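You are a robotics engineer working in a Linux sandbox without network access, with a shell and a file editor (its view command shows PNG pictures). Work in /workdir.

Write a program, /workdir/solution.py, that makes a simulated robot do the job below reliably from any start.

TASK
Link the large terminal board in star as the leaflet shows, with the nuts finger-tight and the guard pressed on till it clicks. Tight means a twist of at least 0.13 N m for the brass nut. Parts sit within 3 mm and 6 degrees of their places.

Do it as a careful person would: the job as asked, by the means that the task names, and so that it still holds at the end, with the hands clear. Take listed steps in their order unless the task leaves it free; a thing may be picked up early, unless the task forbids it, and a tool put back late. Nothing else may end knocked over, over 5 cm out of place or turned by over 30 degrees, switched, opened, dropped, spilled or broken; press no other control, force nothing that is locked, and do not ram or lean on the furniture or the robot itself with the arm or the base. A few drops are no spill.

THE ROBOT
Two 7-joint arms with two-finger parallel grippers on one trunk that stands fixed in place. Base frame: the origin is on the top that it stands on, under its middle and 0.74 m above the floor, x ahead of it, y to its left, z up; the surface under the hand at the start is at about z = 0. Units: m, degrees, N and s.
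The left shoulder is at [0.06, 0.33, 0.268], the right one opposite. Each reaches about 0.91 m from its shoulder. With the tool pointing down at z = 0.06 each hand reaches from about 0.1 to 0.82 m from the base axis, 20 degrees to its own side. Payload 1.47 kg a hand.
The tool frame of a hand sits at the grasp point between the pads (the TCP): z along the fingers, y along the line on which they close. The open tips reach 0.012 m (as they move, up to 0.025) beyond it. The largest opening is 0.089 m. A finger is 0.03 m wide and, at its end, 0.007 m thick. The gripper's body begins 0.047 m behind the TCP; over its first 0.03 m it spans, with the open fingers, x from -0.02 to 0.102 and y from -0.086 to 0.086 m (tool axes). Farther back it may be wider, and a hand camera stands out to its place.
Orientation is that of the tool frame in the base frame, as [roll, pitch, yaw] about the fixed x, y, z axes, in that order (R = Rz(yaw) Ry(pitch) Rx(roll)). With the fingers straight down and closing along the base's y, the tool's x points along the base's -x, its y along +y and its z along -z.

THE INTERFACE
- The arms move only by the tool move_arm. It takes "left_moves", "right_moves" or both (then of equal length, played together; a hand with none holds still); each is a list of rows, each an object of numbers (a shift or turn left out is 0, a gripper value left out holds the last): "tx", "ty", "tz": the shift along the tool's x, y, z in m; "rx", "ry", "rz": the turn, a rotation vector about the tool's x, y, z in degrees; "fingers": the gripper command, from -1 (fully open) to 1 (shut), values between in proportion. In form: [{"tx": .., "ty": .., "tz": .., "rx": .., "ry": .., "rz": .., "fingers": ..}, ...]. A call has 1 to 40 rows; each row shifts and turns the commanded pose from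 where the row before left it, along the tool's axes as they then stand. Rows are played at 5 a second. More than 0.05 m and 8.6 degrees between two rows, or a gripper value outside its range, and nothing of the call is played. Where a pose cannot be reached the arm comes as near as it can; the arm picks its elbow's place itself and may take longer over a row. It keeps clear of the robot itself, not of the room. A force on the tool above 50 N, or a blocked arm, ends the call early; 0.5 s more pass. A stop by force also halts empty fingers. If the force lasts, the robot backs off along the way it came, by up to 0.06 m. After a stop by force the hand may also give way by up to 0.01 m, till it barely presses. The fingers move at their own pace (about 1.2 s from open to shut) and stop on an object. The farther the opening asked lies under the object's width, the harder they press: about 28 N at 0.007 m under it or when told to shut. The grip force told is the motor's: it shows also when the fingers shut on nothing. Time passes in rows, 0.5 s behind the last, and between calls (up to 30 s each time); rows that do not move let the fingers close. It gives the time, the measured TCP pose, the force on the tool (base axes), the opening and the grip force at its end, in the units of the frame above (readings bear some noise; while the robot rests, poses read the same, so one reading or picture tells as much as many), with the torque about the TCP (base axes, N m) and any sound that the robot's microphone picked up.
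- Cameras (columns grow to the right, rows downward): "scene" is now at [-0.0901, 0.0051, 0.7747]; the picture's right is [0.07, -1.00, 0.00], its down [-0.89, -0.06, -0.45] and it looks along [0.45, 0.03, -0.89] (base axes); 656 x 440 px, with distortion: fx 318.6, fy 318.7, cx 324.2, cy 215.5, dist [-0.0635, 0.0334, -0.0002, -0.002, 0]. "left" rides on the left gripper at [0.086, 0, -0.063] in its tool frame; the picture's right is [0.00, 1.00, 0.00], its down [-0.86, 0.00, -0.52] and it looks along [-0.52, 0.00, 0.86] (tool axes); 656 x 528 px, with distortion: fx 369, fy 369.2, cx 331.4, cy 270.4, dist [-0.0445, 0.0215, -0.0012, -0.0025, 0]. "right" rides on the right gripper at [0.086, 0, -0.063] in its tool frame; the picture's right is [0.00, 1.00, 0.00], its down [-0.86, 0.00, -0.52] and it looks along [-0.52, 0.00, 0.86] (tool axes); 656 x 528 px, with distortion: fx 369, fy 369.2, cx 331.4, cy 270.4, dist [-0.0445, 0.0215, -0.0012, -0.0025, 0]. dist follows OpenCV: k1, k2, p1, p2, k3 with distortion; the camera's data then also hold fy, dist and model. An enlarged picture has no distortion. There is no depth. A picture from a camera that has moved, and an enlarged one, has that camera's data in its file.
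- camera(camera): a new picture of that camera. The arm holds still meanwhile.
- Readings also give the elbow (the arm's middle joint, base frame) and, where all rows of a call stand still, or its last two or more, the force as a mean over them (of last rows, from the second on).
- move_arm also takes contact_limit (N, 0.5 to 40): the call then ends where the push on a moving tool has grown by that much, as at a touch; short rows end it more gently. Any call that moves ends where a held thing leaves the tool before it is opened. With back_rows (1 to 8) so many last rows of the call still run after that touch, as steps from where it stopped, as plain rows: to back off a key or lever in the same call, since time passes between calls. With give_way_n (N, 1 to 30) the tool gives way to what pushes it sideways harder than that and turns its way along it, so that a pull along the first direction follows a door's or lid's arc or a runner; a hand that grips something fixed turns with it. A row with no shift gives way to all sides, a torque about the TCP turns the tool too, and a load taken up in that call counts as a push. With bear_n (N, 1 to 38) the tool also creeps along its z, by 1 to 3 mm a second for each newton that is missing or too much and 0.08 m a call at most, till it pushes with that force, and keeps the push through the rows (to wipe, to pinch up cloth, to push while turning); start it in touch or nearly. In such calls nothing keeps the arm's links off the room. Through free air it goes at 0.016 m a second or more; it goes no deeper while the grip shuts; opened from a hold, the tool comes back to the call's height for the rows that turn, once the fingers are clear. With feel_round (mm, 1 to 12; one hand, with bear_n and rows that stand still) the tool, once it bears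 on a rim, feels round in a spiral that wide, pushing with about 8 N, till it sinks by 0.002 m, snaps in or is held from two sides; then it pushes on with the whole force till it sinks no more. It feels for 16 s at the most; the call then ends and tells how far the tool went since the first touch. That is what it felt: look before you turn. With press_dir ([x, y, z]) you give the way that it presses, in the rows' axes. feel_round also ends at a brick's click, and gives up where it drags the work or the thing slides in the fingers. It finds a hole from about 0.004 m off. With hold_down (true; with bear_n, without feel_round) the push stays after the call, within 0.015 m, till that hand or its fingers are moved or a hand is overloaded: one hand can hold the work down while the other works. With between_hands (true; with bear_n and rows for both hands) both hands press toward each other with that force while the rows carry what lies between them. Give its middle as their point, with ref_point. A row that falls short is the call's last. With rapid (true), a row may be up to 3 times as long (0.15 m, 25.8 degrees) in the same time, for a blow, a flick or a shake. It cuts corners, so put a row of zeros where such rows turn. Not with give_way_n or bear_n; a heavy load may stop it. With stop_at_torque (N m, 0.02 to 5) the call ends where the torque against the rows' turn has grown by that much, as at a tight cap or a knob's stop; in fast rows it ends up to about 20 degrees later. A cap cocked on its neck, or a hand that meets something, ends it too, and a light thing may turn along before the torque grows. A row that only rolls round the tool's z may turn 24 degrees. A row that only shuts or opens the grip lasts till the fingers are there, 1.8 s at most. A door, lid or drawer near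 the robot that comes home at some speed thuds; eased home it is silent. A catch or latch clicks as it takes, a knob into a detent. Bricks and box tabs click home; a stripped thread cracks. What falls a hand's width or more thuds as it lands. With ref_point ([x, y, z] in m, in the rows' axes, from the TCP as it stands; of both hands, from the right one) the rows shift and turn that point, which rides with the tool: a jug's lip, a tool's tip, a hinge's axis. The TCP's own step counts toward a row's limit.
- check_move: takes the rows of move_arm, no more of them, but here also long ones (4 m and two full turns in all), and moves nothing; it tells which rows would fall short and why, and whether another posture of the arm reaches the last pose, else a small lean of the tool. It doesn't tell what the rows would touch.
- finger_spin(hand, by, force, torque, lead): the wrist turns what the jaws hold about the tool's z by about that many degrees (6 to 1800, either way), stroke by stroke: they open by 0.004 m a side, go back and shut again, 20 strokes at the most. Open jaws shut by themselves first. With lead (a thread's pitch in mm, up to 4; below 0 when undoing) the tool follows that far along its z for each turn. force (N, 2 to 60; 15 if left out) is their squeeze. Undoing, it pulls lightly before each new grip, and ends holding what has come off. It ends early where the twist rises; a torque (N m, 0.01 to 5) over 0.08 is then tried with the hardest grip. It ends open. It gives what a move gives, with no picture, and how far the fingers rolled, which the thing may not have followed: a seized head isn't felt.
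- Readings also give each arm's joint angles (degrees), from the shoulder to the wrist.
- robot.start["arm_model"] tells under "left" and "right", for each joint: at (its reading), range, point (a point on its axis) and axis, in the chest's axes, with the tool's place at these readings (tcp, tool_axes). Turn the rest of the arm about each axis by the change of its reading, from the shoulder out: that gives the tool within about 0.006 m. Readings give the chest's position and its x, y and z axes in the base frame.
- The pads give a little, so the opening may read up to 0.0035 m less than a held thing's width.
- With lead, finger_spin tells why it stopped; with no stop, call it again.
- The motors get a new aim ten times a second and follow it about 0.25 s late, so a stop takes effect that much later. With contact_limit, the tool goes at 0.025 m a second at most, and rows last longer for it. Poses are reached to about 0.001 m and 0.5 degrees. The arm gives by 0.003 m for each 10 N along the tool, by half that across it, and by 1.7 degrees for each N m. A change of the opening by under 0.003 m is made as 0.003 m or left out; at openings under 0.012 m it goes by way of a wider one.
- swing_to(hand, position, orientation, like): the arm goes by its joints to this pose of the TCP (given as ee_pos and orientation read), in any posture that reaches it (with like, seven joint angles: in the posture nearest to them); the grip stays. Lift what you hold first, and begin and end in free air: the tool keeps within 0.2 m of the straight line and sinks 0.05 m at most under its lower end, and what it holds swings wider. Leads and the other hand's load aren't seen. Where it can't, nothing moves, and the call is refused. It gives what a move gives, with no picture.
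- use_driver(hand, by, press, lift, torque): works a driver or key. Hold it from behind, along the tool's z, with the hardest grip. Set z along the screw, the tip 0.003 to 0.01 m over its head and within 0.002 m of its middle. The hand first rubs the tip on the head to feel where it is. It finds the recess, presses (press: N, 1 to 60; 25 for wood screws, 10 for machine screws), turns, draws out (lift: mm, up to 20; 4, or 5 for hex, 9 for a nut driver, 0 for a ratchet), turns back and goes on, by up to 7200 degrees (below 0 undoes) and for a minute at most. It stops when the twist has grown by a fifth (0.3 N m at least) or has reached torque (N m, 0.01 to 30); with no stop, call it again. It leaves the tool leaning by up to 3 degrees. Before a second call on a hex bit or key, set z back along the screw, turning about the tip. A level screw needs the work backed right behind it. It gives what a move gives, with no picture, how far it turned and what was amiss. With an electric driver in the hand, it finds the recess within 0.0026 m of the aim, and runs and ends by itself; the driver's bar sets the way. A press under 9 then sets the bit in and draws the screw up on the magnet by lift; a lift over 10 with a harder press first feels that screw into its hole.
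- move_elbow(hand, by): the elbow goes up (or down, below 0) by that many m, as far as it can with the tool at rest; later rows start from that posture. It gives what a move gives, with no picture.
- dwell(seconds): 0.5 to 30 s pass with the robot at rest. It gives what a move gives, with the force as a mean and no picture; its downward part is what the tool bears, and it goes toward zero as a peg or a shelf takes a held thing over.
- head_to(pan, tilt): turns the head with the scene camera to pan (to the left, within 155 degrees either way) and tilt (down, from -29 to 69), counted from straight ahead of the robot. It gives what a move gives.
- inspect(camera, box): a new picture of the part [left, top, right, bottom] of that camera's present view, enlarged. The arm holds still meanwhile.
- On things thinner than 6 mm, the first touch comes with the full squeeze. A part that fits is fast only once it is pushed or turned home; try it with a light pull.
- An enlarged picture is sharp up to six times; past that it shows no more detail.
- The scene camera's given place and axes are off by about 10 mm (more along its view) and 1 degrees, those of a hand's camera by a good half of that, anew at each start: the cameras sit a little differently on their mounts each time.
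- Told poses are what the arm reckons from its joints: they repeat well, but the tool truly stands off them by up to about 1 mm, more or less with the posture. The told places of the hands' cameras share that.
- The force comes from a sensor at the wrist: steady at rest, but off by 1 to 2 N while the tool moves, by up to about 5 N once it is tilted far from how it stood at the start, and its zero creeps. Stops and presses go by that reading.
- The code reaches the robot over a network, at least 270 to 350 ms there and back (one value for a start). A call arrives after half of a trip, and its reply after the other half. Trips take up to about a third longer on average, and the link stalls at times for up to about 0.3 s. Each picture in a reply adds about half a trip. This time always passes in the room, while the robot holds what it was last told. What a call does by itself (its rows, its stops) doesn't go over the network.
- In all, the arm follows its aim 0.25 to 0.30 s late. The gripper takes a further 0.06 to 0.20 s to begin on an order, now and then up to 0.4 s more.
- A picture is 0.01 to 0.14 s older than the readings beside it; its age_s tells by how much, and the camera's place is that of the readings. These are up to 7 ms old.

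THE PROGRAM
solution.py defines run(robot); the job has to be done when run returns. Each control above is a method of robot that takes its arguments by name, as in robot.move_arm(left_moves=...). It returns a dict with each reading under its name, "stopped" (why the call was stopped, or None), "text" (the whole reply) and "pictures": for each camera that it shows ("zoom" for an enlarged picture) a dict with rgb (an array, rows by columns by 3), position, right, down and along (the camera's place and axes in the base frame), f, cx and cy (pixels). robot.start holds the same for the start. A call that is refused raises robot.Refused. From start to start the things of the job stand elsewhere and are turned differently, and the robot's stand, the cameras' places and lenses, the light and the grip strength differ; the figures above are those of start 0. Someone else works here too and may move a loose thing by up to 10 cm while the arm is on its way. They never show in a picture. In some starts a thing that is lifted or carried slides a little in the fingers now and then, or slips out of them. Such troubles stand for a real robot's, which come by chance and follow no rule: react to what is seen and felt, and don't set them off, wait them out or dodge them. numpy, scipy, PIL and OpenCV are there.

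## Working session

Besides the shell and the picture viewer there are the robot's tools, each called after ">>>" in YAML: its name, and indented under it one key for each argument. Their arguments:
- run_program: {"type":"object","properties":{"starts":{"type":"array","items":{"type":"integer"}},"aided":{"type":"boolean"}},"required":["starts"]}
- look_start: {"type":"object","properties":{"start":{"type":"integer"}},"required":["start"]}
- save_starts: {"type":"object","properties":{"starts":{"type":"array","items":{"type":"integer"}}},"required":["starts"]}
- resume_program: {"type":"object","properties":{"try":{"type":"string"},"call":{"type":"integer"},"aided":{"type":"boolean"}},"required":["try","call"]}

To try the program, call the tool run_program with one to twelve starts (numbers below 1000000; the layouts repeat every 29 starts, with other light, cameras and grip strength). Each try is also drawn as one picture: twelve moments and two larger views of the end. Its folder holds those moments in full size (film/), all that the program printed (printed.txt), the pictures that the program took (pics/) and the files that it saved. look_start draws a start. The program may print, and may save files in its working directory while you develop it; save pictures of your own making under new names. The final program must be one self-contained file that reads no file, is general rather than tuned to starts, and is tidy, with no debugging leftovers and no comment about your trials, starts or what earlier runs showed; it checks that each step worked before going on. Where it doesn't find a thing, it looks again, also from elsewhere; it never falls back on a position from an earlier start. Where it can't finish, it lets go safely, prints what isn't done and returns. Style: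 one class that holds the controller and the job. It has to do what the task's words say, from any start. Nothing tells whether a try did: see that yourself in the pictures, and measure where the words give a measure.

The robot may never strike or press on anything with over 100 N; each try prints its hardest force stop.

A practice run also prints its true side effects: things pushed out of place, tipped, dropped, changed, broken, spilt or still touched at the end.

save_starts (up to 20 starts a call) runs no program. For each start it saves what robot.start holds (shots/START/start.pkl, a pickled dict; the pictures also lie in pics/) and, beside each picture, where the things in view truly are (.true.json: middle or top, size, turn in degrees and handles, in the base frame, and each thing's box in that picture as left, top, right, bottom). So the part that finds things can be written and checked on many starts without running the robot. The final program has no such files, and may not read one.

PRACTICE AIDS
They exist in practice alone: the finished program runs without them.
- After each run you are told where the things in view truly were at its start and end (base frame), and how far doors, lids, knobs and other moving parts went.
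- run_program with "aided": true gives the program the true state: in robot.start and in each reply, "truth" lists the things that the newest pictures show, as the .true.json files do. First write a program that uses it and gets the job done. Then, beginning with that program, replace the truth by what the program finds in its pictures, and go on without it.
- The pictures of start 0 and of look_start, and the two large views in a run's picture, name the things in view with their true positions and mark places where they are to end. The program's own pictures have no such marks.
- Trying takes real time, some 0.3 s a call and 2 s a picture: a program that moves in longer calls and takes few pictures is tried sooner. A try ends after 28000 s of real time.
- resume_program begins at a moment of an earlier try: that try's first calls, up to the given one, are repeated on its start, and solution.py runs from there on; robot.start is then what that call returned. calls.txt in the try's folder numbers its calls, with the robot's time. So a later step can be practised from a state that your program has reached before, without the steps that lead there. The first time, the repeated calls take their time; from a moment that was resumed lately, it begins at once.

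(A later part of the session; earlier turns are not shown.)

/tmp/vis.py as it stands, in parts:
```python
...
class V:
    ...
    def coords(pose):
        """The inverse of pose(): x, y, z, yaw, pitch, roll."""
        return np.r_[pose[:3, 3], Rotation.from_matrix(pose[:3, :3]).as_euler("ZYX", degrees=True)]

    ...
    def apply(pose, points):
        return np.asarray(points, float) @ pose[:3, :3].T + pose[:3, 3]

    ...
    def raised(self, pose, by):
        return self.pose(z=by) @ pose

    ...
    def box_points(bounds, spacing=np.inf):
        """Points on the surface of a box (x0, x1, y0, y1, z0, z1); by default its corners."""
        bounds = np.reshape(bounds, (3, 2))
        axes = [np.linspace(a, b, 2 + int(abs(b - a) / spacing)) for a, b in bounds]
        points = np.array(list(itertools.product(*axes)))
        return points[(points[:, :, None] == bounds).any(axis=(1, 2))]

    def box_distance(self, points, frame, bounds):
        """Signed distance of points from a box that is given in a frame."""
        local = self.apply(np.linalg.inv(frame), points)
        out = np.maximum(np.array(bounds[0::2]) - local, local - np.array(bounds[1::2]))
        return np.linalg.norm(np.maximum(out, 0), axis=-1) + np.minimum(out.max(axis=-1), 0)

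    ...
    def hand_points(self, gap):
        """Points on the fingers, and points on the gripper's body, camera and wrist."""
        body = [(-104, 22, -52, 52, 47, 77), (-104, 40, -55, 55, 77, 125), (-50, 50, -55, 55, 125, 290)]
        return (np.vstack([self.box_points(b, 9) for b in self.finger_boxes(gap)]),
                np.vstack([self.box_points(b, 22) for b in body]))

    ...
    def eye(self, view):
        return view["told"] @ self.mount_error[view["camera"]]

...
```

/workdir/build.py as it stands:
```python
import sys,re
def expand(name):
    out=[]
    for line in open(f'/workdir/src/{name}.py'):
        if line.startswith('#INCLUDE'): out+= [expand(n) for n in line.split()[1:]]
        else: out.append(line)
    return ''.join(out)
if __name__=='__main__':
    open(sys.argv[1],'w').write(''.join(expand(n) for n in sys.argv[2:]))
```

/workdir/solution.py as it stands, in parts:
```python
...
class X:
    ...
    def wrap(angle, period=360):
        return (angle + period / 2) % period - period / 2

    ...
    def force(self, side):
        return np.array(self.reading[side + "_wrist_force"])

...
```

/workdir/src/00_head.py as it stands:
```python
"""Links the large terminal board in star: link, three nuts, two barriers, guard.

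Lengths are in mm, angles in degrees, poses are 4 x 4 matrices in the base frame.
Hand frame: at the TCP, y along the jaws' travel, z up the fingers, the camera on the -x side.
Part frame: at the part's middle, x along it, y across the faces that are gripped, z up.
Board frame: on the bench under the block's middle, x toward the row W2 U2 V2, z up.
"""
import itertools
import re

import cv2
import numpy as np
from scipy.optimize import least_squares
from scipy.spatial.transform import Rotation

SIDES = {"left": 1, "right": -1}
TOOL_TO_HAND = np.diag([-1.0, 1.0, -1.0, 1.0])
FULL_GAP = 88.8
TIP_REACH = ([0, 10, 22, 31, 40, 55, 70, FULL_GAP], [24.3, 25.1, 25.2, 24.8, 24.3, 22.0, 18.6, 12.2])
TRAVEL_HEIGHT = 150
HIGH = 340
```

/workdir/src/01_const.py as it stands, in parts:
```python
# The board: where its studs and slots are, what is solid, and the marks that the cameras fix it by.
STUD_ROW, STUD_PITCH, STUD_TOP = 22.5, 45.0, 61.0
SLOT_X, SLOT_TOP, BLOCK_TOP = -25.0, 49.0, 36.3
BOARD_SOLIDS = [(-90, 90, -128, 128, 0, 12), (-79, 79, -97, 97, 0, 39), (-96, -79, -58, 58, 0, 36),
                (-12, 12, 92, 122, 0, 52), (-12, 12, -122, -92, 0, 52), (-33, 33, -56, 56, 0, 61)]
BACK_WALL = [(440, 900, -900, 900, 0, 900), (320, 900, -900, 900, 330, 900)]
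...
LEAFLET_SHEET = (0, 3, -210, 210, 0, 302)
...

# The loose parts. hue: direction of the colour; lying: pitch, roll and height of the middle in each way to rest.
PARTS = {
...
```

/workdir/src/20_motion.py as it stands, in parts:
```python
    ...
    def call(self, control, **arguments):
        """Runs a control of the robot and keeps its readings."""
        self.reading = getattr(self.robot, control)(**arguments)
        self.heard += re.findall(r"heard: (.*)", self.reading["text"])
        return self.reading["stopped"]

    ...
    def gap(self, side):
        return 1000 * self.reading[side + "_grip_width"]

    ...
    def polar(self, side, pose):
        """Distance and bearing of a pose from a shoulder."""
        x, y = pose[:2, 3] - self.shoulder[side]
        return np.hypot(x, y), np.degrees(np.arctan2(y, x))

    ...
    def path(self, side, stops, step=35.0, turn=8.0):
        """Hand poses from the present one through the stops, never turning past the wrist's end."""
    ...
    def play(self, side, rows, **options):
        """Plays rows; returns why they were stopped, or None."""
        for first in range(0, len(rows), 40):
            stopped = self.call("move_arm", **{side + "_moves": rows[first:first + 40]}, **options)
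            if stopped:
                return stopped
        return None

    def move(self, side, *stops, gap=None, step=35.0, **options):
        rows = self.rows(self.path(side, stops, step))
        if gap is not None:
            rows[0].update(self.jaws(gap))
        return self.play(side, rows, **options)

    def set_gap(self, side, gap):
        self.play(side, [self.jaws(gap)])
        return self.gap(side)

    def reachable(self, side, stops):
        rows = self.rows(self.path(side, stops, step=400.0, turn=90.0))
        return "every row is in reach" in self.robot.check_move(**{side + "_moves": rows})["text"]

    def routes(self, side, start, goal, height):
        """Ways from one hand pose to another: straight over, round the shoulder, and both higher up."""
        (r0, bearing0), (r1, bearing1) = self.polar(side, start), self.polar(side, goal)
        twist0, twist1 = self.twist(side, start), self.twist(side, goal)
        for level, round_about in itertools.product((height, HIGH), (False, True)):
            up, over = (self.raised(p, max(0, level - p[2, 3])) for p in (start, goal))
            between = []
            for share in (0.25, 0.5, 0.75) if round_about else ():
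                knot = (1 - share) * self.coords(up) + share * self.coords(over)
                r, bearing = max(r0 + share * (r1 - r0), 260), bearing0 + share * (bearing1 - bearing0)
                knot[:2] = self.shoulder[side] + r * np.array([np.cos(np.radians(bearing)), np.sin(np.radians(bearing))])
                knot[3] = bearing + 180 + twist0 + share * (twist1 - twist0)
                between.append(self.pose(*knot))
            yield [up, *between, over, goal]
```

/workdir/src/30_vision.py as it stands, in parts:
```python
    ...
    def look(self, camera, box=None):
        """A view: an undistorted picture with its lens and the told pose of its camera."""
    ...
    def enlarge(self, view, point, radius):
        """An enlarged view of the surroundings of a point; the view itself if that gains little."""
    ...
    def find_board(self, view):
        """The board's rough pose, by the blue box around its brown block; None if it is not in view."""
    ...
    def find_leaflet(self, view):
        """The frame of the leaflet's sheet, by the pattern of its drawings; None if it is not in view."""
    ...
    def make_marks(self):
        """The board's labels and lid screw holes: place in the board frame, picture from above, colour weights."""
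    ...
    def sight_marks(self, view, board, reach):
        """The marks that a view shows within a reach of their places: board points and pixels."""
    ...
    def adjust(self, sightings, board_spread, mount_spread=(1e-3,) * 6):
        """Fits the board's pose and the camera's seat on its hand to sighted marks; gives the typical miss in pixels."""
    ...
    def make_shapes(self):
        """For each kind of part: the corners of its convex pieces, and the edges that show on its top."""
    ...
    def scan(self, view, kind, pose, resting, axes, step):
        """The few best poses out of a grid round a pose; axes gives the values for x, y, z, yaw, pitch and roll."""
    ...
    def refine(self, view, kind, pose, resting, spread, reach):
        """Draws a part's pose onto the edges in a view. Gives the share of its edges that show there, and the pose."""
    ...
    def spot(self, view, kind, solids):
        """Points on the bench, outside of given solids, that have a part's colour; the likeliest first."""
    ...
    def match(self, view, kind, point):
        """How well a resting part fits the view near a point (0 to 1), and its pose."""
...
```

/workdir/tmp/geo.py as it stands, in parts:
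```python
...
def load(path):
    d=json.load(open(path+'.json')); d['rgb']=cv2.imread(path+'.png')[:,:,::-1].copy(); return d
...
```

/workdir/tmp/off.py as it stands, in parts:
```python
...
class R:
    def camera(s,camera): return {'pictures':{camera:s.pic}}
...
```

```bash
cd /workdir && python3 - <<'E'
p='src/01_const.py'; s=open(p).read()
i=s.index("# The loose parts.")
s=s[:i]+'''# The loose parts. hue: direction of the colour; lying: pitch, roll and height of the middle in each way to rest;
# tip: height of the fingertips; shifts: places to grip along it; entry: how far above its seat it meets the board;
# stand: the fixture that it waits in, and sunk: how deep.
PARTS = {
    "link": dict(size=(112, 22, 3), hue=78, period=180, lying=[(0, 0, 17.5), (0, 0, 1.5)], tip=-4.5, shifts=(0,),
                 entry=17, stand=[(-60, 60, -28, 28, -17.5, -13), (19, 25, -20, 20, -17.5, -2), (-25, -19, -20, 20, -17.5, -2)]),
    "nut": dict(size=(19.6, 17, 10), hue=78, period=60, lying=[(0, 0, 5)], tip=-3, shifts=(0, 8, -8), entry=5),
    "barrier": dict(size=(40, 4, 48), hue=165, period=180, lying=[(0, 0, 30)], tip=8, shifts=(0, 8, -8),
                    entry=13, stand=[(-26, 26, -8, 8, -30, -12), (-32, 32, -18, 18, -30, -24)], sunk=13),
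    "guard": dict(size=(121, 31, 31), hue=47, period=180, lying=[(0, 0, 15.5)], tip=-2, shifts=(0, 42, -42), entry=25),
}

# The leaflet's steps: the part, and its place in the board frame (x, y, z, yaw).
STEPS = [("link", (STUD_ROW, 0, 45.5, 90)),
         *[("nut", (STUD_ROW, y, 52, 0)) for y in (STUD_PITCH, 0, -STUD_PITCH)],
         *[("barrier", (SLOT_X, y, 60, 0)) for y in (STUD_PITCH / 2, -STUD_PITCH / 2)],
         ("guard", (STUD_ROW, 0, 51.5, 90))]
THREAD_PITCH, THREAD_LENGTH, TIGHT = 1.5, 9.0, 0.2
'''
s=s.replace("STUD_ROW, STUD_PITCH, STUD_TOP = 22.5, 45.0, 61.0\nSLOT_X, SLOT_TOP, BLOCK_TOP = -25.0, 49.0, 36.3\n","STUD_ROW, STUD_PITCH, SLOT_X, BLOCK_TOP = 22.5, 45.0, -25.0, 36.3\n")
open(p,'w').write(s)
p='src/00_head.py'; s=open(p).read()
s=s.replace("TRAVEL_HEIGHT = 150\nHIGH = 340\n","""TIP = 25.0
TRAVEL_HEIGHT, HIGH = 150, 340
LEANS = (0, 15, -15, 28, -28, 42, -42)

# Postures of an arm: the hand's distance and bearing from its shoulder, and the joint angles.
PARKED = (410, 76, [80, 10, -155, 110, 3, 85, -5])
READY = (310, -25, [25, -34, 0, 126, 0, 88, 0])
""")
open(p,'w').write(s)
p='src/20_motion.py'; s=open(p).read()
i=s.index("    def routes(")
s=s[:i]+'''    def around(self, side, distance, bearing, z, twist=0.0):
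        """An upright hand pose, given from the shoulder."""
        x, y = self.shoulder[side] + distance * np.array([np.cos(np.radians(bearing)), np.sin(np.radians(bearing))])
        return self.pose(x, y, z, bearing + 180 + twist)

    def routes(self, side, goal, height):
        """Ways from the present hand pose to another: straight over, round the shoulder, and both higher up."""
        for level, round_about in itertools.product((height, HIGH), (False, True)):
            up, over = (self.raised(p, max(0, level - p[2, 3])) for p in (self.hand(side), goal))
            a, b = (np.array([*self.polar(side, p), p[2, 3], self.twist(side, p)]) for p in (up, over))
            knots = [a + share * (b - a) for share in (0.25, 0.5, 0.75) if round_about]
            yield [up, *[self.around(side, max(knot[0], 260), *knot[1:]) for knot in knots], over, goal]

    def clearance(self, poses, gap, solids):
        """How near the fingers come to solids at hand poses, and how near the rest of the hand comes."""
        points = [np.vstack([self.apply(pose, part) for pose in poses]) for part in self.hand_points(gap)]
        return [min(self.box_distance(part, *solid).min() for solid in solids) for part in points]

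    def route(self, side, goal, height=TRAVEL_HEIGHT, onward=()):
        """Stops that lead to a pose through free air, with further poses in reach from there; None if there are none."""
        for stops in self.routes(side, goal, height):
            poses = [pose for pose in self.path(side, stops[:-1], 60, 25) if pose[2, 3] > height - 1]
            if min(self.clearance(poses, FULL_GAP, self.solids())) > 15 and self.reachable(side, [*stops, *onward]):
                return stops
        return None

    def lower(self, side, goal, contact, limit):
        """Goes straight down to a pose, aiming anew above the height where it may meet something; tells of a touch."""
        here = self.hand(side)[2, 3] - goal[2, 3]
        return bool(self.move(side, self.raised(goal, here), self.raised(goal, min(here, contact + 6)), contact_limit=8)
                    or self.move(side, self.raised(goal, contact + 2), goal, step=6, contact_limit=limit))

    def rise(self, side, height=TRAVEL_HEIGHT):
        hand = self.hand(side)
        return self.move(side, self.raised(hand, height - hand[2, 3])) if hand[2, 3] < height - 1 else None

    def swing(self, side, posture):
        distance, bearing, joints = posture
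        goal = self.around(side, distance, bearing * SIDES[side], 360)
        yaw, pitch, roll = self.coords(goal @ TOOL_TO_HAND)[3:]
        self.call("swing_to", hand=side, position=list(goal[:3, 3] / 1000), orientation=[roll, pitch, yaw], like=joints)
        if np.linalg.norm(self.hand(side)[:3, 3] - goal[:3, 3]) > 30:
            raise RuntimeError(f"the {side} arm is held up")

    def park(self, side):
        """Takes an arm up and out to its side, out of the other arm's way and out of the scene camera's view."""
        self.rise(side, 360)
        distance, bearing = self.polar(side, self.hand(side))
        twist = np.clip(self.twist(side, self.hand(side)), -150, 150)
        self.move(side, self.around(side, np.clip(distance, 260, 320), bearing, 360, twist), gap=FULL_GAP)
        self.swing(side, PARKED)

    def use(self, side):
        """Leaves the bench to one arm, or with None to neither."""
        if side != self.side:
            if self.side:
                self.park(self.side)
            self.side = side
            if side:
                self.swing(side, READY)
'''
open(p,'w').write(s)
E
cat > src/40_job.py <<'E'

    # ------------------------------------------------------ knowing the bench

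    @staticmethod
    def bounds(kind):
        return np.outer(PARTS[kind]["size"], (-0.5, 0.5)).ravel()

    def solids(self, without=None):
        """All that is known to stand on the bench, as boxes with their frames."""
        parts = [*self.loose, *((kind, self.board @ place) for kind, place in self.fitted)]
        return ([(self.board, box) for box in BOARD_SOLIDS] + self.furniture + self.stands
                + [(pose, self.bounds(kind)) for kind, pose in parts if pose is not without])

    def find_furniture(self):
        """Finds the board and the leaflet with the scene camera, turning the head if need be."""
        pan, tilt = self.reading["head pan, tilt"]
        for turn in (None, (0, 58), (-20, 58), (20, 58)):
            if turn:
                self.call("head_to", pan=turn[0], tilt=turn[1])
            view = self.look("scene")
            self.board = self.find_board(view)
            if self.board is not None:
                self.furniture = [(self.pose(self.board[0, 3]), box) for box in BACK_WALL]
                leaflet = self.find_leaflet(view)
                if leaflet is not None:
                    self.furniture.append((leaflet, LEAFLET_SHEET))
                    return
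        raise RuntimeError("the board or the leaflet is not to be seen")

    def hover_over_board(self, x, y, z, twist):
        place = self.board @ self.pose(x, y)
        stops = self.route(self.side, self.around(self.side, *self.polar(self.side, place), z, twist), min(z, TRAVEL_HEIGHT))
        return stops is not None and not self.move(self.side, *stops)

    def calibrate(self):
        """Looks at the board's marks from several sides to fix the board and the seat of the hand's camera."""
        sign, views = SIDES[self.side], []
        for x, y, z, twist in ((0, 0, 165, -100), (0, 0, 165, 0), (0, 0, 165, 100), (-25, 40, 125, 40),
                               (25, -20, 140, -50), (0, 20, 190, 60)):
            if self.hover_over_board(x, y * sign, z, twist * sign):
                views.append(self.look(self.side))
            if len(views) >= 4:
                start = self.board, self.mount_error[self.side]
                for turn in (0, 180):
                    self.board, self.mount_error[self.side] = start[0] @ self.pose(yaw=turn), start[1]
                    if self.fit_views(views):
                        return
                self.board, self.mount_error[self.side] = start
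        raise RuntimeError(f"the {self.side} hand's camera does not make out the board's marks")

    def fit_views(self, views):
        spread, sightings = ((15, 15, 1e-3, 3), (6, 6, 6, 0.8, 0.8, 0.8)), []
        for view in views:
            sightings.append((view, *self.sight_marks(view, self.board, 30)))
            self.adjust(sightings, *spread)
        sightings = [(view, *self.sight_marks(view, self.board, 2)) for view in views]
        return sum(len(places) for _, places, _ in sightings) >= 22 and self.adjust(sightings, *spread) < 0.6

    def fix_board(self, view):
        """Corrects the board's pose for the arm's present posture."""
        sighting = (view, *self.sight_marks(view, self.board, 3))
        if len(sighting[1]) >= 2:
            self.adjust([sighting], (1, 1, 0.5, 0.3))

    def notice(self, view, kind, near=None):
        """Enters the parts of a kind that a view shows; with a point, only the part nearest to it. Gives their poses."""
        others = [(pose, self.bounds(other) * 1.15) for other, pose in self.loose if other != kind]
        board = [(self.board, box) for box in BOARD_SOLIDS[1:]] + [(self.board @ p, self.bounds(k)) for k, p in self.fitted]
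        points = self.spot(view, kind, board + others + self.furniture[-1:])
        wanted = sum(step[0] == kind for step in STEPS) - sum(done == kind for done, _ in self.fitted)
        points, found = points[:wanted + 3], []
        if near is not None:
            points = sorted(points, key=lambda point: np.linalg.norm(point - near))
        size = PARTS[kind]["size"]
        for point in points:
            if len(found) < (wanted if near is None else 1) and all(self.box_distance(point, p, self.bounds(kind)) > 6 for p in found):
                quality, pose = self.match(self.enlarge(view, point, 0.9 * max(size) + 4), kind, point)
                if quality > 0.4:
                    found.append(pose)
                    self.forget(kind, pose, 14 + size[1] / 4)
                    self.loose.append((kind, pose))
        return found

    def forget(self, kind, pose, within=0.01):
        self.loose = [part for part in self.loose if part[0] != kind or np.linalg.norm((part[1] - pose)[:3, 3]) > within]

    def survey(self):
        """Lists the loose parts anew with the scene camera."""
        self.use(None)
        view = self.look("scene")
        close = self.enlarge(view, self.board[:3, 3], 100)
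        self.adjust([(close, *self.sight_marks(close, self.board, 30))], (1e-3,) * 4, (6, 6, 10, 0.7, 0.7, 0.7))
        self.loose = []
        for kind in ("guard", "link", "barrier", "nut"):
            self.notice(view, kind)

    def search(self, kind):
        """Looks for a part from more and more places, pausing after each look."""
        yield
        self.survey()
        yield
        for side, twist in itertools.product(SIDES, (0, 60, 120, -60, -120)):
            self.use(side)
            if self.hover_over_board(-60, 0, 280, twist):
                self.notice(self.look(side), kind)
                yield

    def find(self, kind):
        """The pose of a loose part; of several, the one nearest to the board."""
        for _ in self.search(kind):
            poses = [pose for other, pose in self.loose if other == kind]
            if poses:
                return min(poses, key=lambda pose: np.linalg.norm((pose - self.board)[:2, 3]))
        raise RuntimeError(f"no {kind} is to be seen")

    # ------------------------------------------------------------ taking a part

    def grasps(self, kind, part):
        """Hand poses that take a part by its faces, each with a cost; the best first."""
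        side, spec, out = self.side, PARTS[kind], []
        length, width, height = spec["size"]
        half = np.array([min(length / 2, 15) if kind != "nut" else 5, 0, height / 2])
        solids = self.solids(without=part)
        for yaw, lean, shift in itertools.product(range(0, 360, spec["period"]), LEANS, spec["shifts"]):
            tip = max(spec["tip"], 0.7 - part[2, 3]) + 15 * abs(np.sin(np.radians(lean)))
            grasp = part @ self.pose(yaw=yaw) @ self.pose(shift, 0, tip, 0, lean) @ self.pose(z=TIP)
            face = self.box_points((-length / 2, length / 2, 0, 0, -height / 2, height / 2), 1.5)
            pad = self.apply(np.linalg.inv(grasp) @ part @ self.pose(yaw=yaw), face * ((0.5 if kind == "nut" else 1), 1, 1))
            touch = ((np.abs(pad[:, 0]) < 15) & (pad[:, 2] > -TIP)).sum()
            twist = self.twist(side, grasp)
            wrist = self.polar(side, grasp @ self.pose(z=250))[0]
            if touch and abs(twist) < 155 and wrist > 165:
                turn = abs(twist - self.twist(side, self.hand(side)))
                out.append([abs(lean) + abs(shift) / 3 + abs(twist) / 25 + turn / 25, touch, grasp])
        most = max((touch for _, touch, _ in out), default=1)
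        for entry in out:
            fingers, body = self.clearance([entry[2], self.raised(entry[2], 70)], width + 12, solids)
            entry[0] += 30 * (1 - entry[1] / most) + 6 * max(0, 8 - fingers) + 4 * max(0, 20 - body)
        return [(cost, grasp) for cost, touch, grasp in sorted(out, key=lambda entry: entry[0]) if touch > 0.3 * most]

    def plan_grasp(self, kind, part):
        """Chooses a hand and a grasp; gives the grasp and the way to the pose above it."""
        sides = sorted(SIDES, key=lambda side: self.polar(side, part)[0] - 150 * (side == self.side))
        for side, ceiling in itertools.chain(itertools.product(sides, [80]), itertools.product(sides, [np.inf])):
            self.use(side)
            for cost, grasp in self.grasps(kind, part)[:14]:
                stops = cost < ceiling and self.route(side, self.raised(grasp, 75), onward=[grasp])
                if stops:
                    return grasp, stops
        raise RuntimeError(f"the {kind} is out of reach")

    def holding(self, kind):
        return -2.5 < self.gap(self.side) - PARTS[kind]["size"][1] < 1.2

    def pick(self, kind):
        """Takes a part and lifts it; gives its pose in the hand."""
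        width, seen = PARTS[kind]["size"][1], None
        for _ in range(14):
            part = self.find(kind) if seen is None else seen
            grasp, stops = self.plan_grasp(kind, part)
            side, off = self.side, self.coords(np.linalg.inv(self.hand(self.side)) @ stops[-1])
            if seen is None or np.linalg.norm(off[:3]) > 30 or np.linalg.norm(off[3:]) > 14:
                self.move(side, *stops, gap=FULL_GAP)
                self.forget(kind, part)
                seen = next(iter(self.notice(self.look(side), kind, part[:3, 3])), None)
                continue
            seen = None
            self.move(side, stops[-1], gap=width + 12)
            if not self.lower(side, grasp, 14, 8):
                hold = np.linalg.inv(self.hand(side)) @ part
                self.set_gap(side, width - 10)
                if self.holding(kind):
                    self.forget(kind, part)
                    if part[2, 3] > PARTS[kind]["size"][2] / 2 + 3:
                        self.stands += [(part, box) for box in PARTS[kind].get("stand", ())]
                    self.move(side, self.raised(self.hand(side), 20), contact_limit=25)
                    return hold
                self.set_gap(side, width + 12)
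            self.move(side, stops[-1])
        raise RuntimeError(f"the {kind} could not be picked up")

    # ----------------------------------------------------------- fitting a part

    def carry(self, kind, hold, seat):
        """Brings the held part over its seat. Gives the seat, turned to suit the hand; None if the part is lost."""
        side, spec = self.side, PARTS[kind]
        seats = [seat @ self.pose(yaw=yaw) for yaw in range(0, 360, spec["period"])]
        hang = -self.apply(hold, self.box_points(self.bounds(kind)))[:, 2].min()
        for seat in sorted(seats, key=lambda s: abs(self.twist(side, self.board @ s @ np.linalg.inv(hold)))):
            goal = self.board @ seat @ np.linalg.inv(hold)
            height = max(hang + 105, TRAVEL_HEIGHT)
            over = self.raised(goal, height - goal[2, 3])
            stops = self.clearance([goal], FULL_GAP, self.solids())[1] > 5 and self.route(side, over, height, [goal])
            if stops:
                self.move(side, *stops)
                self.move(side, self.raised(goal, spec["entry"] + 16), contact_limit=5)
                return seat if self.holding(kind) else None
        raise RuntimeError(f"the {kind}'s place is out of reach")

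    def find_hold(self, view, kind, hold):
        """The part's pose in the hand as the hand's camera shows it; it may have slid or tipped between the pads."""
        hand = self.hand(self.side)
        between = self.coords(hold)
        expected = hand @ self.pose(between[0], 0, between[2], 180 * round(between[3] / 180), between[4])
        view = self.enlarge(view, expected[:3, 3], 0.5 * max(PARTS[kind]["size"]) + 10)
        step = 0.5
        axes = (np.arange(-4, 4.1, step), [-0.6, 0, 0.6], np.arange(-14, 3, step), [0], np.arange(-9, 10, 1.5), [0])
        fits = [self.refine(view, kind, start, False, (3, 0.7, 5, 0.5, 4, 0.5), step)
                for start in [expected, *self.scan(view, kind, expected, False, axes, step)]]
        share, pose = max(fits, key=lambda fit: fit[0])
        return np.linalg.inv(hand) @ (pose if share > 0.35 else expected)

    def insert(self, kind, hold, seat):
        """Lowers the held part onto its seat; tells whether it got there."""
        side, spec = self.side, PARTS[kind]
        for _ in range(4):
            view = self.look(side)
            self.fix_board(view)
            hold = self.find_hold(view, kind, hold)
            goal = self.board @ seat @ np.linalg.inv(hold)
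            self.lower(side, self.raised(goal, -2), spec["entry"] + 2, 4)
            if self.holding(kind) and self.hand(side)[2, 3] - goal[2, 3] > 3:
                down = (self.hand(side) @ TOOL_TO_HAND)[2, :3] * -1
                self.play(side, [{}] * 10, bear_n=14, feel_round=3, press_dir=list(down))
            if not self.holding(kind):
                return False
            if self.hand(side)[2, 3] - goal[2, 3] <= 3:
                return True
            self.move(side, self.raised(goal, spec["entry"] + 16))
        return False

    def let_go(self, kind):
        self.set_gap(self.side, PARTS[kind]["size"][1] + 9)

    def upright(self, place, period):
        """The upright hand pose with the fingertips at a place on the board that needs the least twist."""
        poses = [self.board @ place @ self.pose(z=TIP, yaw=yaw) for yaw in range(0, 360, period)]
        return min(poses, key=lambda pose: abs(self.twist(self.side, pose)))

    def screw_down(self, seat):
        """Runs the nut down its stud until it is tight; tells whether it got tight at the foot of the thread."""
        side = self.side
        place = self.pose(*seat[:3, 3] - (0, 0, 2), yaw=self.coords(seat)[3])
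        grip = self.upright(place, 60)
        if np.linalg.norm(self.coords(np.linalg.inv(self.hand(side)) @ grip)[3:]) > 5:
            self.rise(side, grip[2, 3] + 16)
            self.move(side, self.raised(grip, 16))
        self.move(side, grip, contact_limit=5)
        turned = 0.0
        while turned < 1.5 * 360 * THREAD_LENGTH / THREAD_PITCH:
            self.call("finger_spin", hand=side, by=1080, lead=THREAD_PITCH, torque=TIGHT)
            turned += float(re.search(r"fingers rolled: (-?[\d.]+)", self.reading["text"]).group(1))
            if "twist" in self.reading["text"] and self.reading["stopped"]:
                break
        return abs(turned / 360 * THREAD_PITCH - THREAD_LENGTH) < 2

    def press_home(self, kind, seat, force):
        """Presses on a part's top with the shut fingers; gives how far it then stands above its place."""
        side = self.side
        top = self.upright(seat @ self.pose(z=PARTS[kind]["size"][2] / 2 + np.interp(0, *TIP_REACH) - TIP), 180)
        self.rise(side, top[2, 3] + 25)
        self.move(side, self.raised(top, 25), gap=0)
        self.set_gap(side, 0)
        self.move(side, self.raised(top, -3), contact_limit=4)
        self.play(side, [{}] * 10, bear_n=force)
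        self.move(side, self.raised(self.hand(side), 8))
        self.move(side, self.raised(top, -3), step=3, contact_limit=3)
        return self.hand(side)[2, 3] - top[2, 3]

    def fit(self, kind, place):
        for _ in range(4):
            hold = self.pick(kind)
            seat = self.carry(kind, hold, self.raised(place, THREAD_LENGTH * (kind == "nut")))
            if seat is not None and self.insert(kind, hold, seat):
                self.let_go(kind)
                if kind == "nut":
                    result = self.screw_down(seat)
                elif kind != "link":
                    result = self.press_home(kind, seat, 30 if kind == "guard" else 15)
                self.rise(self.side)
                self.look(self.side)
                self.fitted.append((kind, place))
                return
            raise RuntimeError("lost")
        raise RuntimeError(f"the {kind} could not be fitted")

    def run(self):
        try:
            for side in SIDES:
                self.park(side)
            self.find_furniture()
            for side in SIDES:
                self.use(side)
                self.calibrate()
            for kind, place in STEPS:
                self.fit(kind, self.pose(*place))
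            self.use(None)
        except (RuntimeError, self.robot.Refused) as trouble:
            print(f"Stopped: {trouble}. Not done:", ", ".join(kind for kind, _ in STEPS[len(self.fitted):]))
E
cat > src/main.py <<'E'


class StarLinker:
    """The controller and the job."""

    def __init__(self, robot):
        self.robot, self.reading, self.heard = robot, robot.start, []
        self.shoulder = {side: 1000 * np.array(robot.start["arm_model"][side]["point"][0][:2]) for side in SIDES}
        self.mount_error = {camera: np.eye(4) for camera in ("scene", *SIDES)}
        self.marks, self.shapes = self.make_marks(), self.make_shapes()
        self.side, self.board = None, None
        self.furniture, self.stands, self.loose, self.fitted = [], [], [], []

#INCLUDE 10_geom 20_motion 30_vision 40_job


def run(robot):
    StarLinker(robot).run()
E
python3 - <<'E'
import pickle
d=pickle.load(open('/workdir/shots/0/start.pkl','rb'))
print(d.keys()); print(d['text'][:1500])
E
```

```text
dict_keys(['stopped', 'text', 'time', 'left_ee_pos', 'left_orientation', 'left_wrist_force', 'left_ft_torque', 'left_grip_width', 'left_gripper_force', 'left_joint angles', 'left_elbow', 'right_ee_pos', 'right_orientation', 'right_wrist_force', 'right_ft_torque', 'right_grip_width', 'right_gripper_force', 'right_joint angles', 'right_elbow', 'chest position', 'chest axes', 'head pan, tilt', 'pictures', 'arm_model'])
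time: 0.0
left_ee_pos: [0.3805, 0.0924, 0.3561]
left_orientation: [180.0, 0.0, -180.0]
left_wrist_force: [0.0, 0.0, 0.0]
left_ft_torque: [0.0, 0.0, 0.0]
left_grip_width: 0.0888
left_gripper_force: 0.1
left_joint angles: [48.2, -15.4, -9.8, 111.7, -2.6, 83.6, -141.0]
left_elbow: [0.0481, 0.357, 0.564]
right_ee_pos: [0.3624, -0.147, 0.3371]
right_orientation: [-180.0, 0.1, -179.8]
right_wrist_force: [0.0, 0.0, 0.0]
right_ft_torque: [0.0, 0.0, 0.0]
right_grip_width: 0.0888
right_gripper_force: 0.0
right_joint angles: [60.0, -26.8, -22.3, 122.4, -10.0, 82.7, -139.0]
right_elbow: [0.0328, -0.417, 0.5511]
chest position: [-0.0, 0.0, 0.2679]
chest axes: [[1.0, 0.0, 0.0], [0.0, 1.0, 0.0], [0.0, 0.0, 1.0]]
head pan, tilt: [4.2, 63.0]
```

```bash
cd /workdir && python3 - <<'E'
p='src/40_job.py'; s=open(p).read()
s=s.replace('''        return ([(self.board, box) for box in BOARD_SOLIDS] + self.furniture + self.stands
''','''        return ([(self.board, box) for box in BOARD_SOLIDS] + self.furniture
                + [(pose, box) for kind, pose in self.stands for box in PARTS[kind]["stand"]]
''')
s=s.replace('''                    if part[2, 3] > PARTS[kind]["size"][2] / 2 + 3:
                        self.stands += [(part, box) for box in PARTS[kind].get("stand", ())]
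''','')
s=s.replace('''                    self.loose.append((kind, pose))
''','''                    self.loose.append((kind, pose))
                    if "stand" in PARTS[kind] and pose[2, 3] > size[2] / 2 + 3:
                        self.stands = [s for s in self.stands if np.linalg.norm((s[1] - pose)[:3, 3]) > 28] + [(kind, pose)]
''')
s=s.replace('''        pan, tilt = self.reading["head pan, tilt"]\n''','')
s=s.replace('''        half = np.array([min(length / 2, 15) if kind != "nut" else 5, 0, height / 2])\n''','')
open(p,'w').write(s)
p='src/01_const.py'; s=open(p).read()
s=s.replace("(-32, 32, -18, 18, -30, -24)","(-32, 32, -24, 24, -30, -24)")
open(p,'w').write(s)
E
cat > src/90_dev.py <<'E'


# ---------------------------------------------------------------- development wrapper
import pickle, traceback, time as _time
np.set_printoptions(precision=1, suppress=True, linewidth=250)
KIND = {'star link': 'link', 'brass nut': 'nut', 'phase barrier': 'barrier', 'finger guard': 'guard'}
LOG = open('log.txt', 'w')
def log(*a): print(*a, file=LOG, flush=True)
class Spy:
    def __init__(s, robot):
        s.r = robot; s.start = robot.start; s.Refused = robot.Refused; s.n = 0; s.truth = robot.start.get('truth') or []; s.job = None; s.t = 0; s.npic = 0
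    def __getattr__(s, name):
        def f(**k):
            r = getattr(s.r, name)(**k); s.n += 1
            if r.get('truth'): s.truth = r['truth']
            if name in ('camera', 'inspect'):
                log(f'  #{s.n} {name} {k}'); return r
            if name == 'check_move':
                if 'every row' not in r['text']: log(f'  #{s.n} check: no')
                return r
            side = k.get('hand') or ('left' if 'left_moves' in k else 'right')
            kk = {a: (len(b) if a.endswith('moves') else b) for a, b in k.items() if a not in ('position', 'orientation', 'like', 'hand', 'press_dir')}
            j = s.job; j.reading = r; s.t = r['time']
            extra = [l[:170] for l in r['text'].split('\n') if not re.match(r'(time|left_|right_|chest|head pan|truth)', l) and l.strip()]
            log(f'  #{s.n} t{r["time"]:.0f} {name} {side[0]} {list(kk.values())[:1]} {dict(list(kk.items())[1:]) or ""}', j.coords(j.hand(side)), 'F', j.force(side), 'g%.1f' % j.gap(side), extra or '')
            return r
        return f
def true_err(job, kind, pose):
    T = [t for t in job.robot.truth if KIND.get(t['name']) == kind]
    if not T: return ''
    t = min(T, key=lambda t: np.linalg.norm(np.array(t['centre']) * 1000 - pose[:3, 3])); c = job.coords(pose)
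    return f"err {c[:3] - np.array(t['centre']) * 1000} yaw {job.wrap(c[3] - t['yaw'] - 90 * (kind == 'barrier'), PARTS[kind]['period']):.1f} tilt {t['tilt']}"
def short(job, v):
    if isinstance(v, np.ndarray): return str(job.coords(v)) if v.shape == (4, 4) else str(v)
    if isinstance(v, dict): return v.get('camera', '{}')
    if isinstance(v, (list, tuple)): return '[' + ', '.join(short(job, x) for x in v[:4]) + ']'
    if isinstance(v, float): return '%.2f' % v
    return str(v)
def trace(name, enter=False):
    old = getattr(StarLinker, name, None)
    if old is None: return
    def f(job, *a, **k):
        if enter: log(f'> {name}', *[short(job, x) for x in a])
        t = _time.process_time(); r = old(job, *a, **k); more = ''
        if name == 'match': more = true_err(job, a[1], r[1])
        if name == 'find_hold':
            more = 'was ' + short(job, a[2]) + ' ' + true_err(job, a[1], job.hand(job.side) @ r)
            pickle.dump(dict(n=job.robot.n, view={**a[0], 'rgb': np.uint8(a[0]['rgb']), 'features': None}, kind=a[1], hold=a[2], hand=job.hand(job.side), mount=job.mount_error, truth=job.robot.truth, board=job.board, found=r), open(f'hold_{job.robot.n}.pkl', 'wb'))
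        if name in ('fix_board', 'calibrate', 'find_furniture'): more = 'board ' + short(job, job.board) + ' mount ' + (short(job, job.mount_error[job.side]) if job.side else '')
        if name == 'survey': more = 'mount ' + short(job, job.mount_error['scene'])
        if name == 'fit': more = str([(KIND[t['name']], t['centre'], t['yaw'], t['tilt']) for t in job.robot.truth if KIND.get(t['name']) == a[0]])
        log(f'< {name}', *([] if enter else [short(job, x) for x in a if isinstance(x, str)]), '=', short(job, r[0] if name == 'plan_grasp' else r), more, '(%.1fs)' % (_time.process_time() - t))
        return r
    setattr(StarLinker, name, f)
for n in ('fit', 'pick', 'carry', 'insert', 'screw_down', 'press_home', 'survey'): trace(n, True)
for n in ('match', 'find_hold', 'fix_board', 'calibrate', 'find_furniture', 'plan_grasp', 'sits', 'fit_views'): trace(n)
def run(robot):
    spy = Spy(robot); job = spy.job = StarLinker(spy)
    try: job.run()
    except Exception: print(traceback.format_exc()[-700:]); log(traceback.format_exc())
    print('t', spy.t, 'calls', spy.n, job.heard)
E
cat > mk.sh <<'E'
#!/bin/bash
cd /workdir
if [ "$1" = final ]; then python3 build.py solution.py 00_head 01_const main; else python3 build.py solution.py 00_head 01_const main 90_dev "$@"; fi
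python3 -m py_compile solution.py && wc -l solution.py
E
chmod +x mk.sh; ./mk.sh
```

```text
966 solution.py
```

>>> run_program:
  starts: [1]
  aided: true

```text
start 1: the program ran to its end; ended at 885 s after 233 calls; force stops 0; side effects: none; picture: runs/012_start1/film.png
truly, at the start (base frame, m): star link middle [0.34, 0.21, 0.018], turned 0.0 degrees; phase barrier middle [0.295, -0.202, 0.03], turned -90.0 degrees; phase barrier middle [0.295, -0.258, 0.03], turned -90.0 degrees; brass nut middle [0.328, 0.378, 0.005], turned -171.0 degrees; brass nut middle [0.154, 0.057, 0.005], turned 142.0 degrees; brass nut middle [0.489, 0.15, 0.005], turned -111.0 degrees; finger guard middle [0.219, -0.117, 0.016], turned -82.0 degrees; leaflet middle [0.686, -0.025, 0.133], turned -100.0 degrees
truly, at the end (base frame, m): star link middle [0.383, 0.0, 0.046], turned -90.0 degrees; phase barrier middle [0.335, 0.022, 0.06], turned -90.0 degrees; phase barrier middle [0.335, -0.023, 0.06], turned -90.0 degrees; brass nut middle [0.382, -0.045, 0.052], turned 102.0 degrees; brass nut middle [0.382, 0.0, 0.052], turned 104.0 degrees; brass nut middle [0.382, 0.045, 0.052], turned -77.0 degrees; finger guard middle [0.383, 0.0, 0.052], turned -89.0 degrees
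t 884.4 calls 233 ['snap']
```

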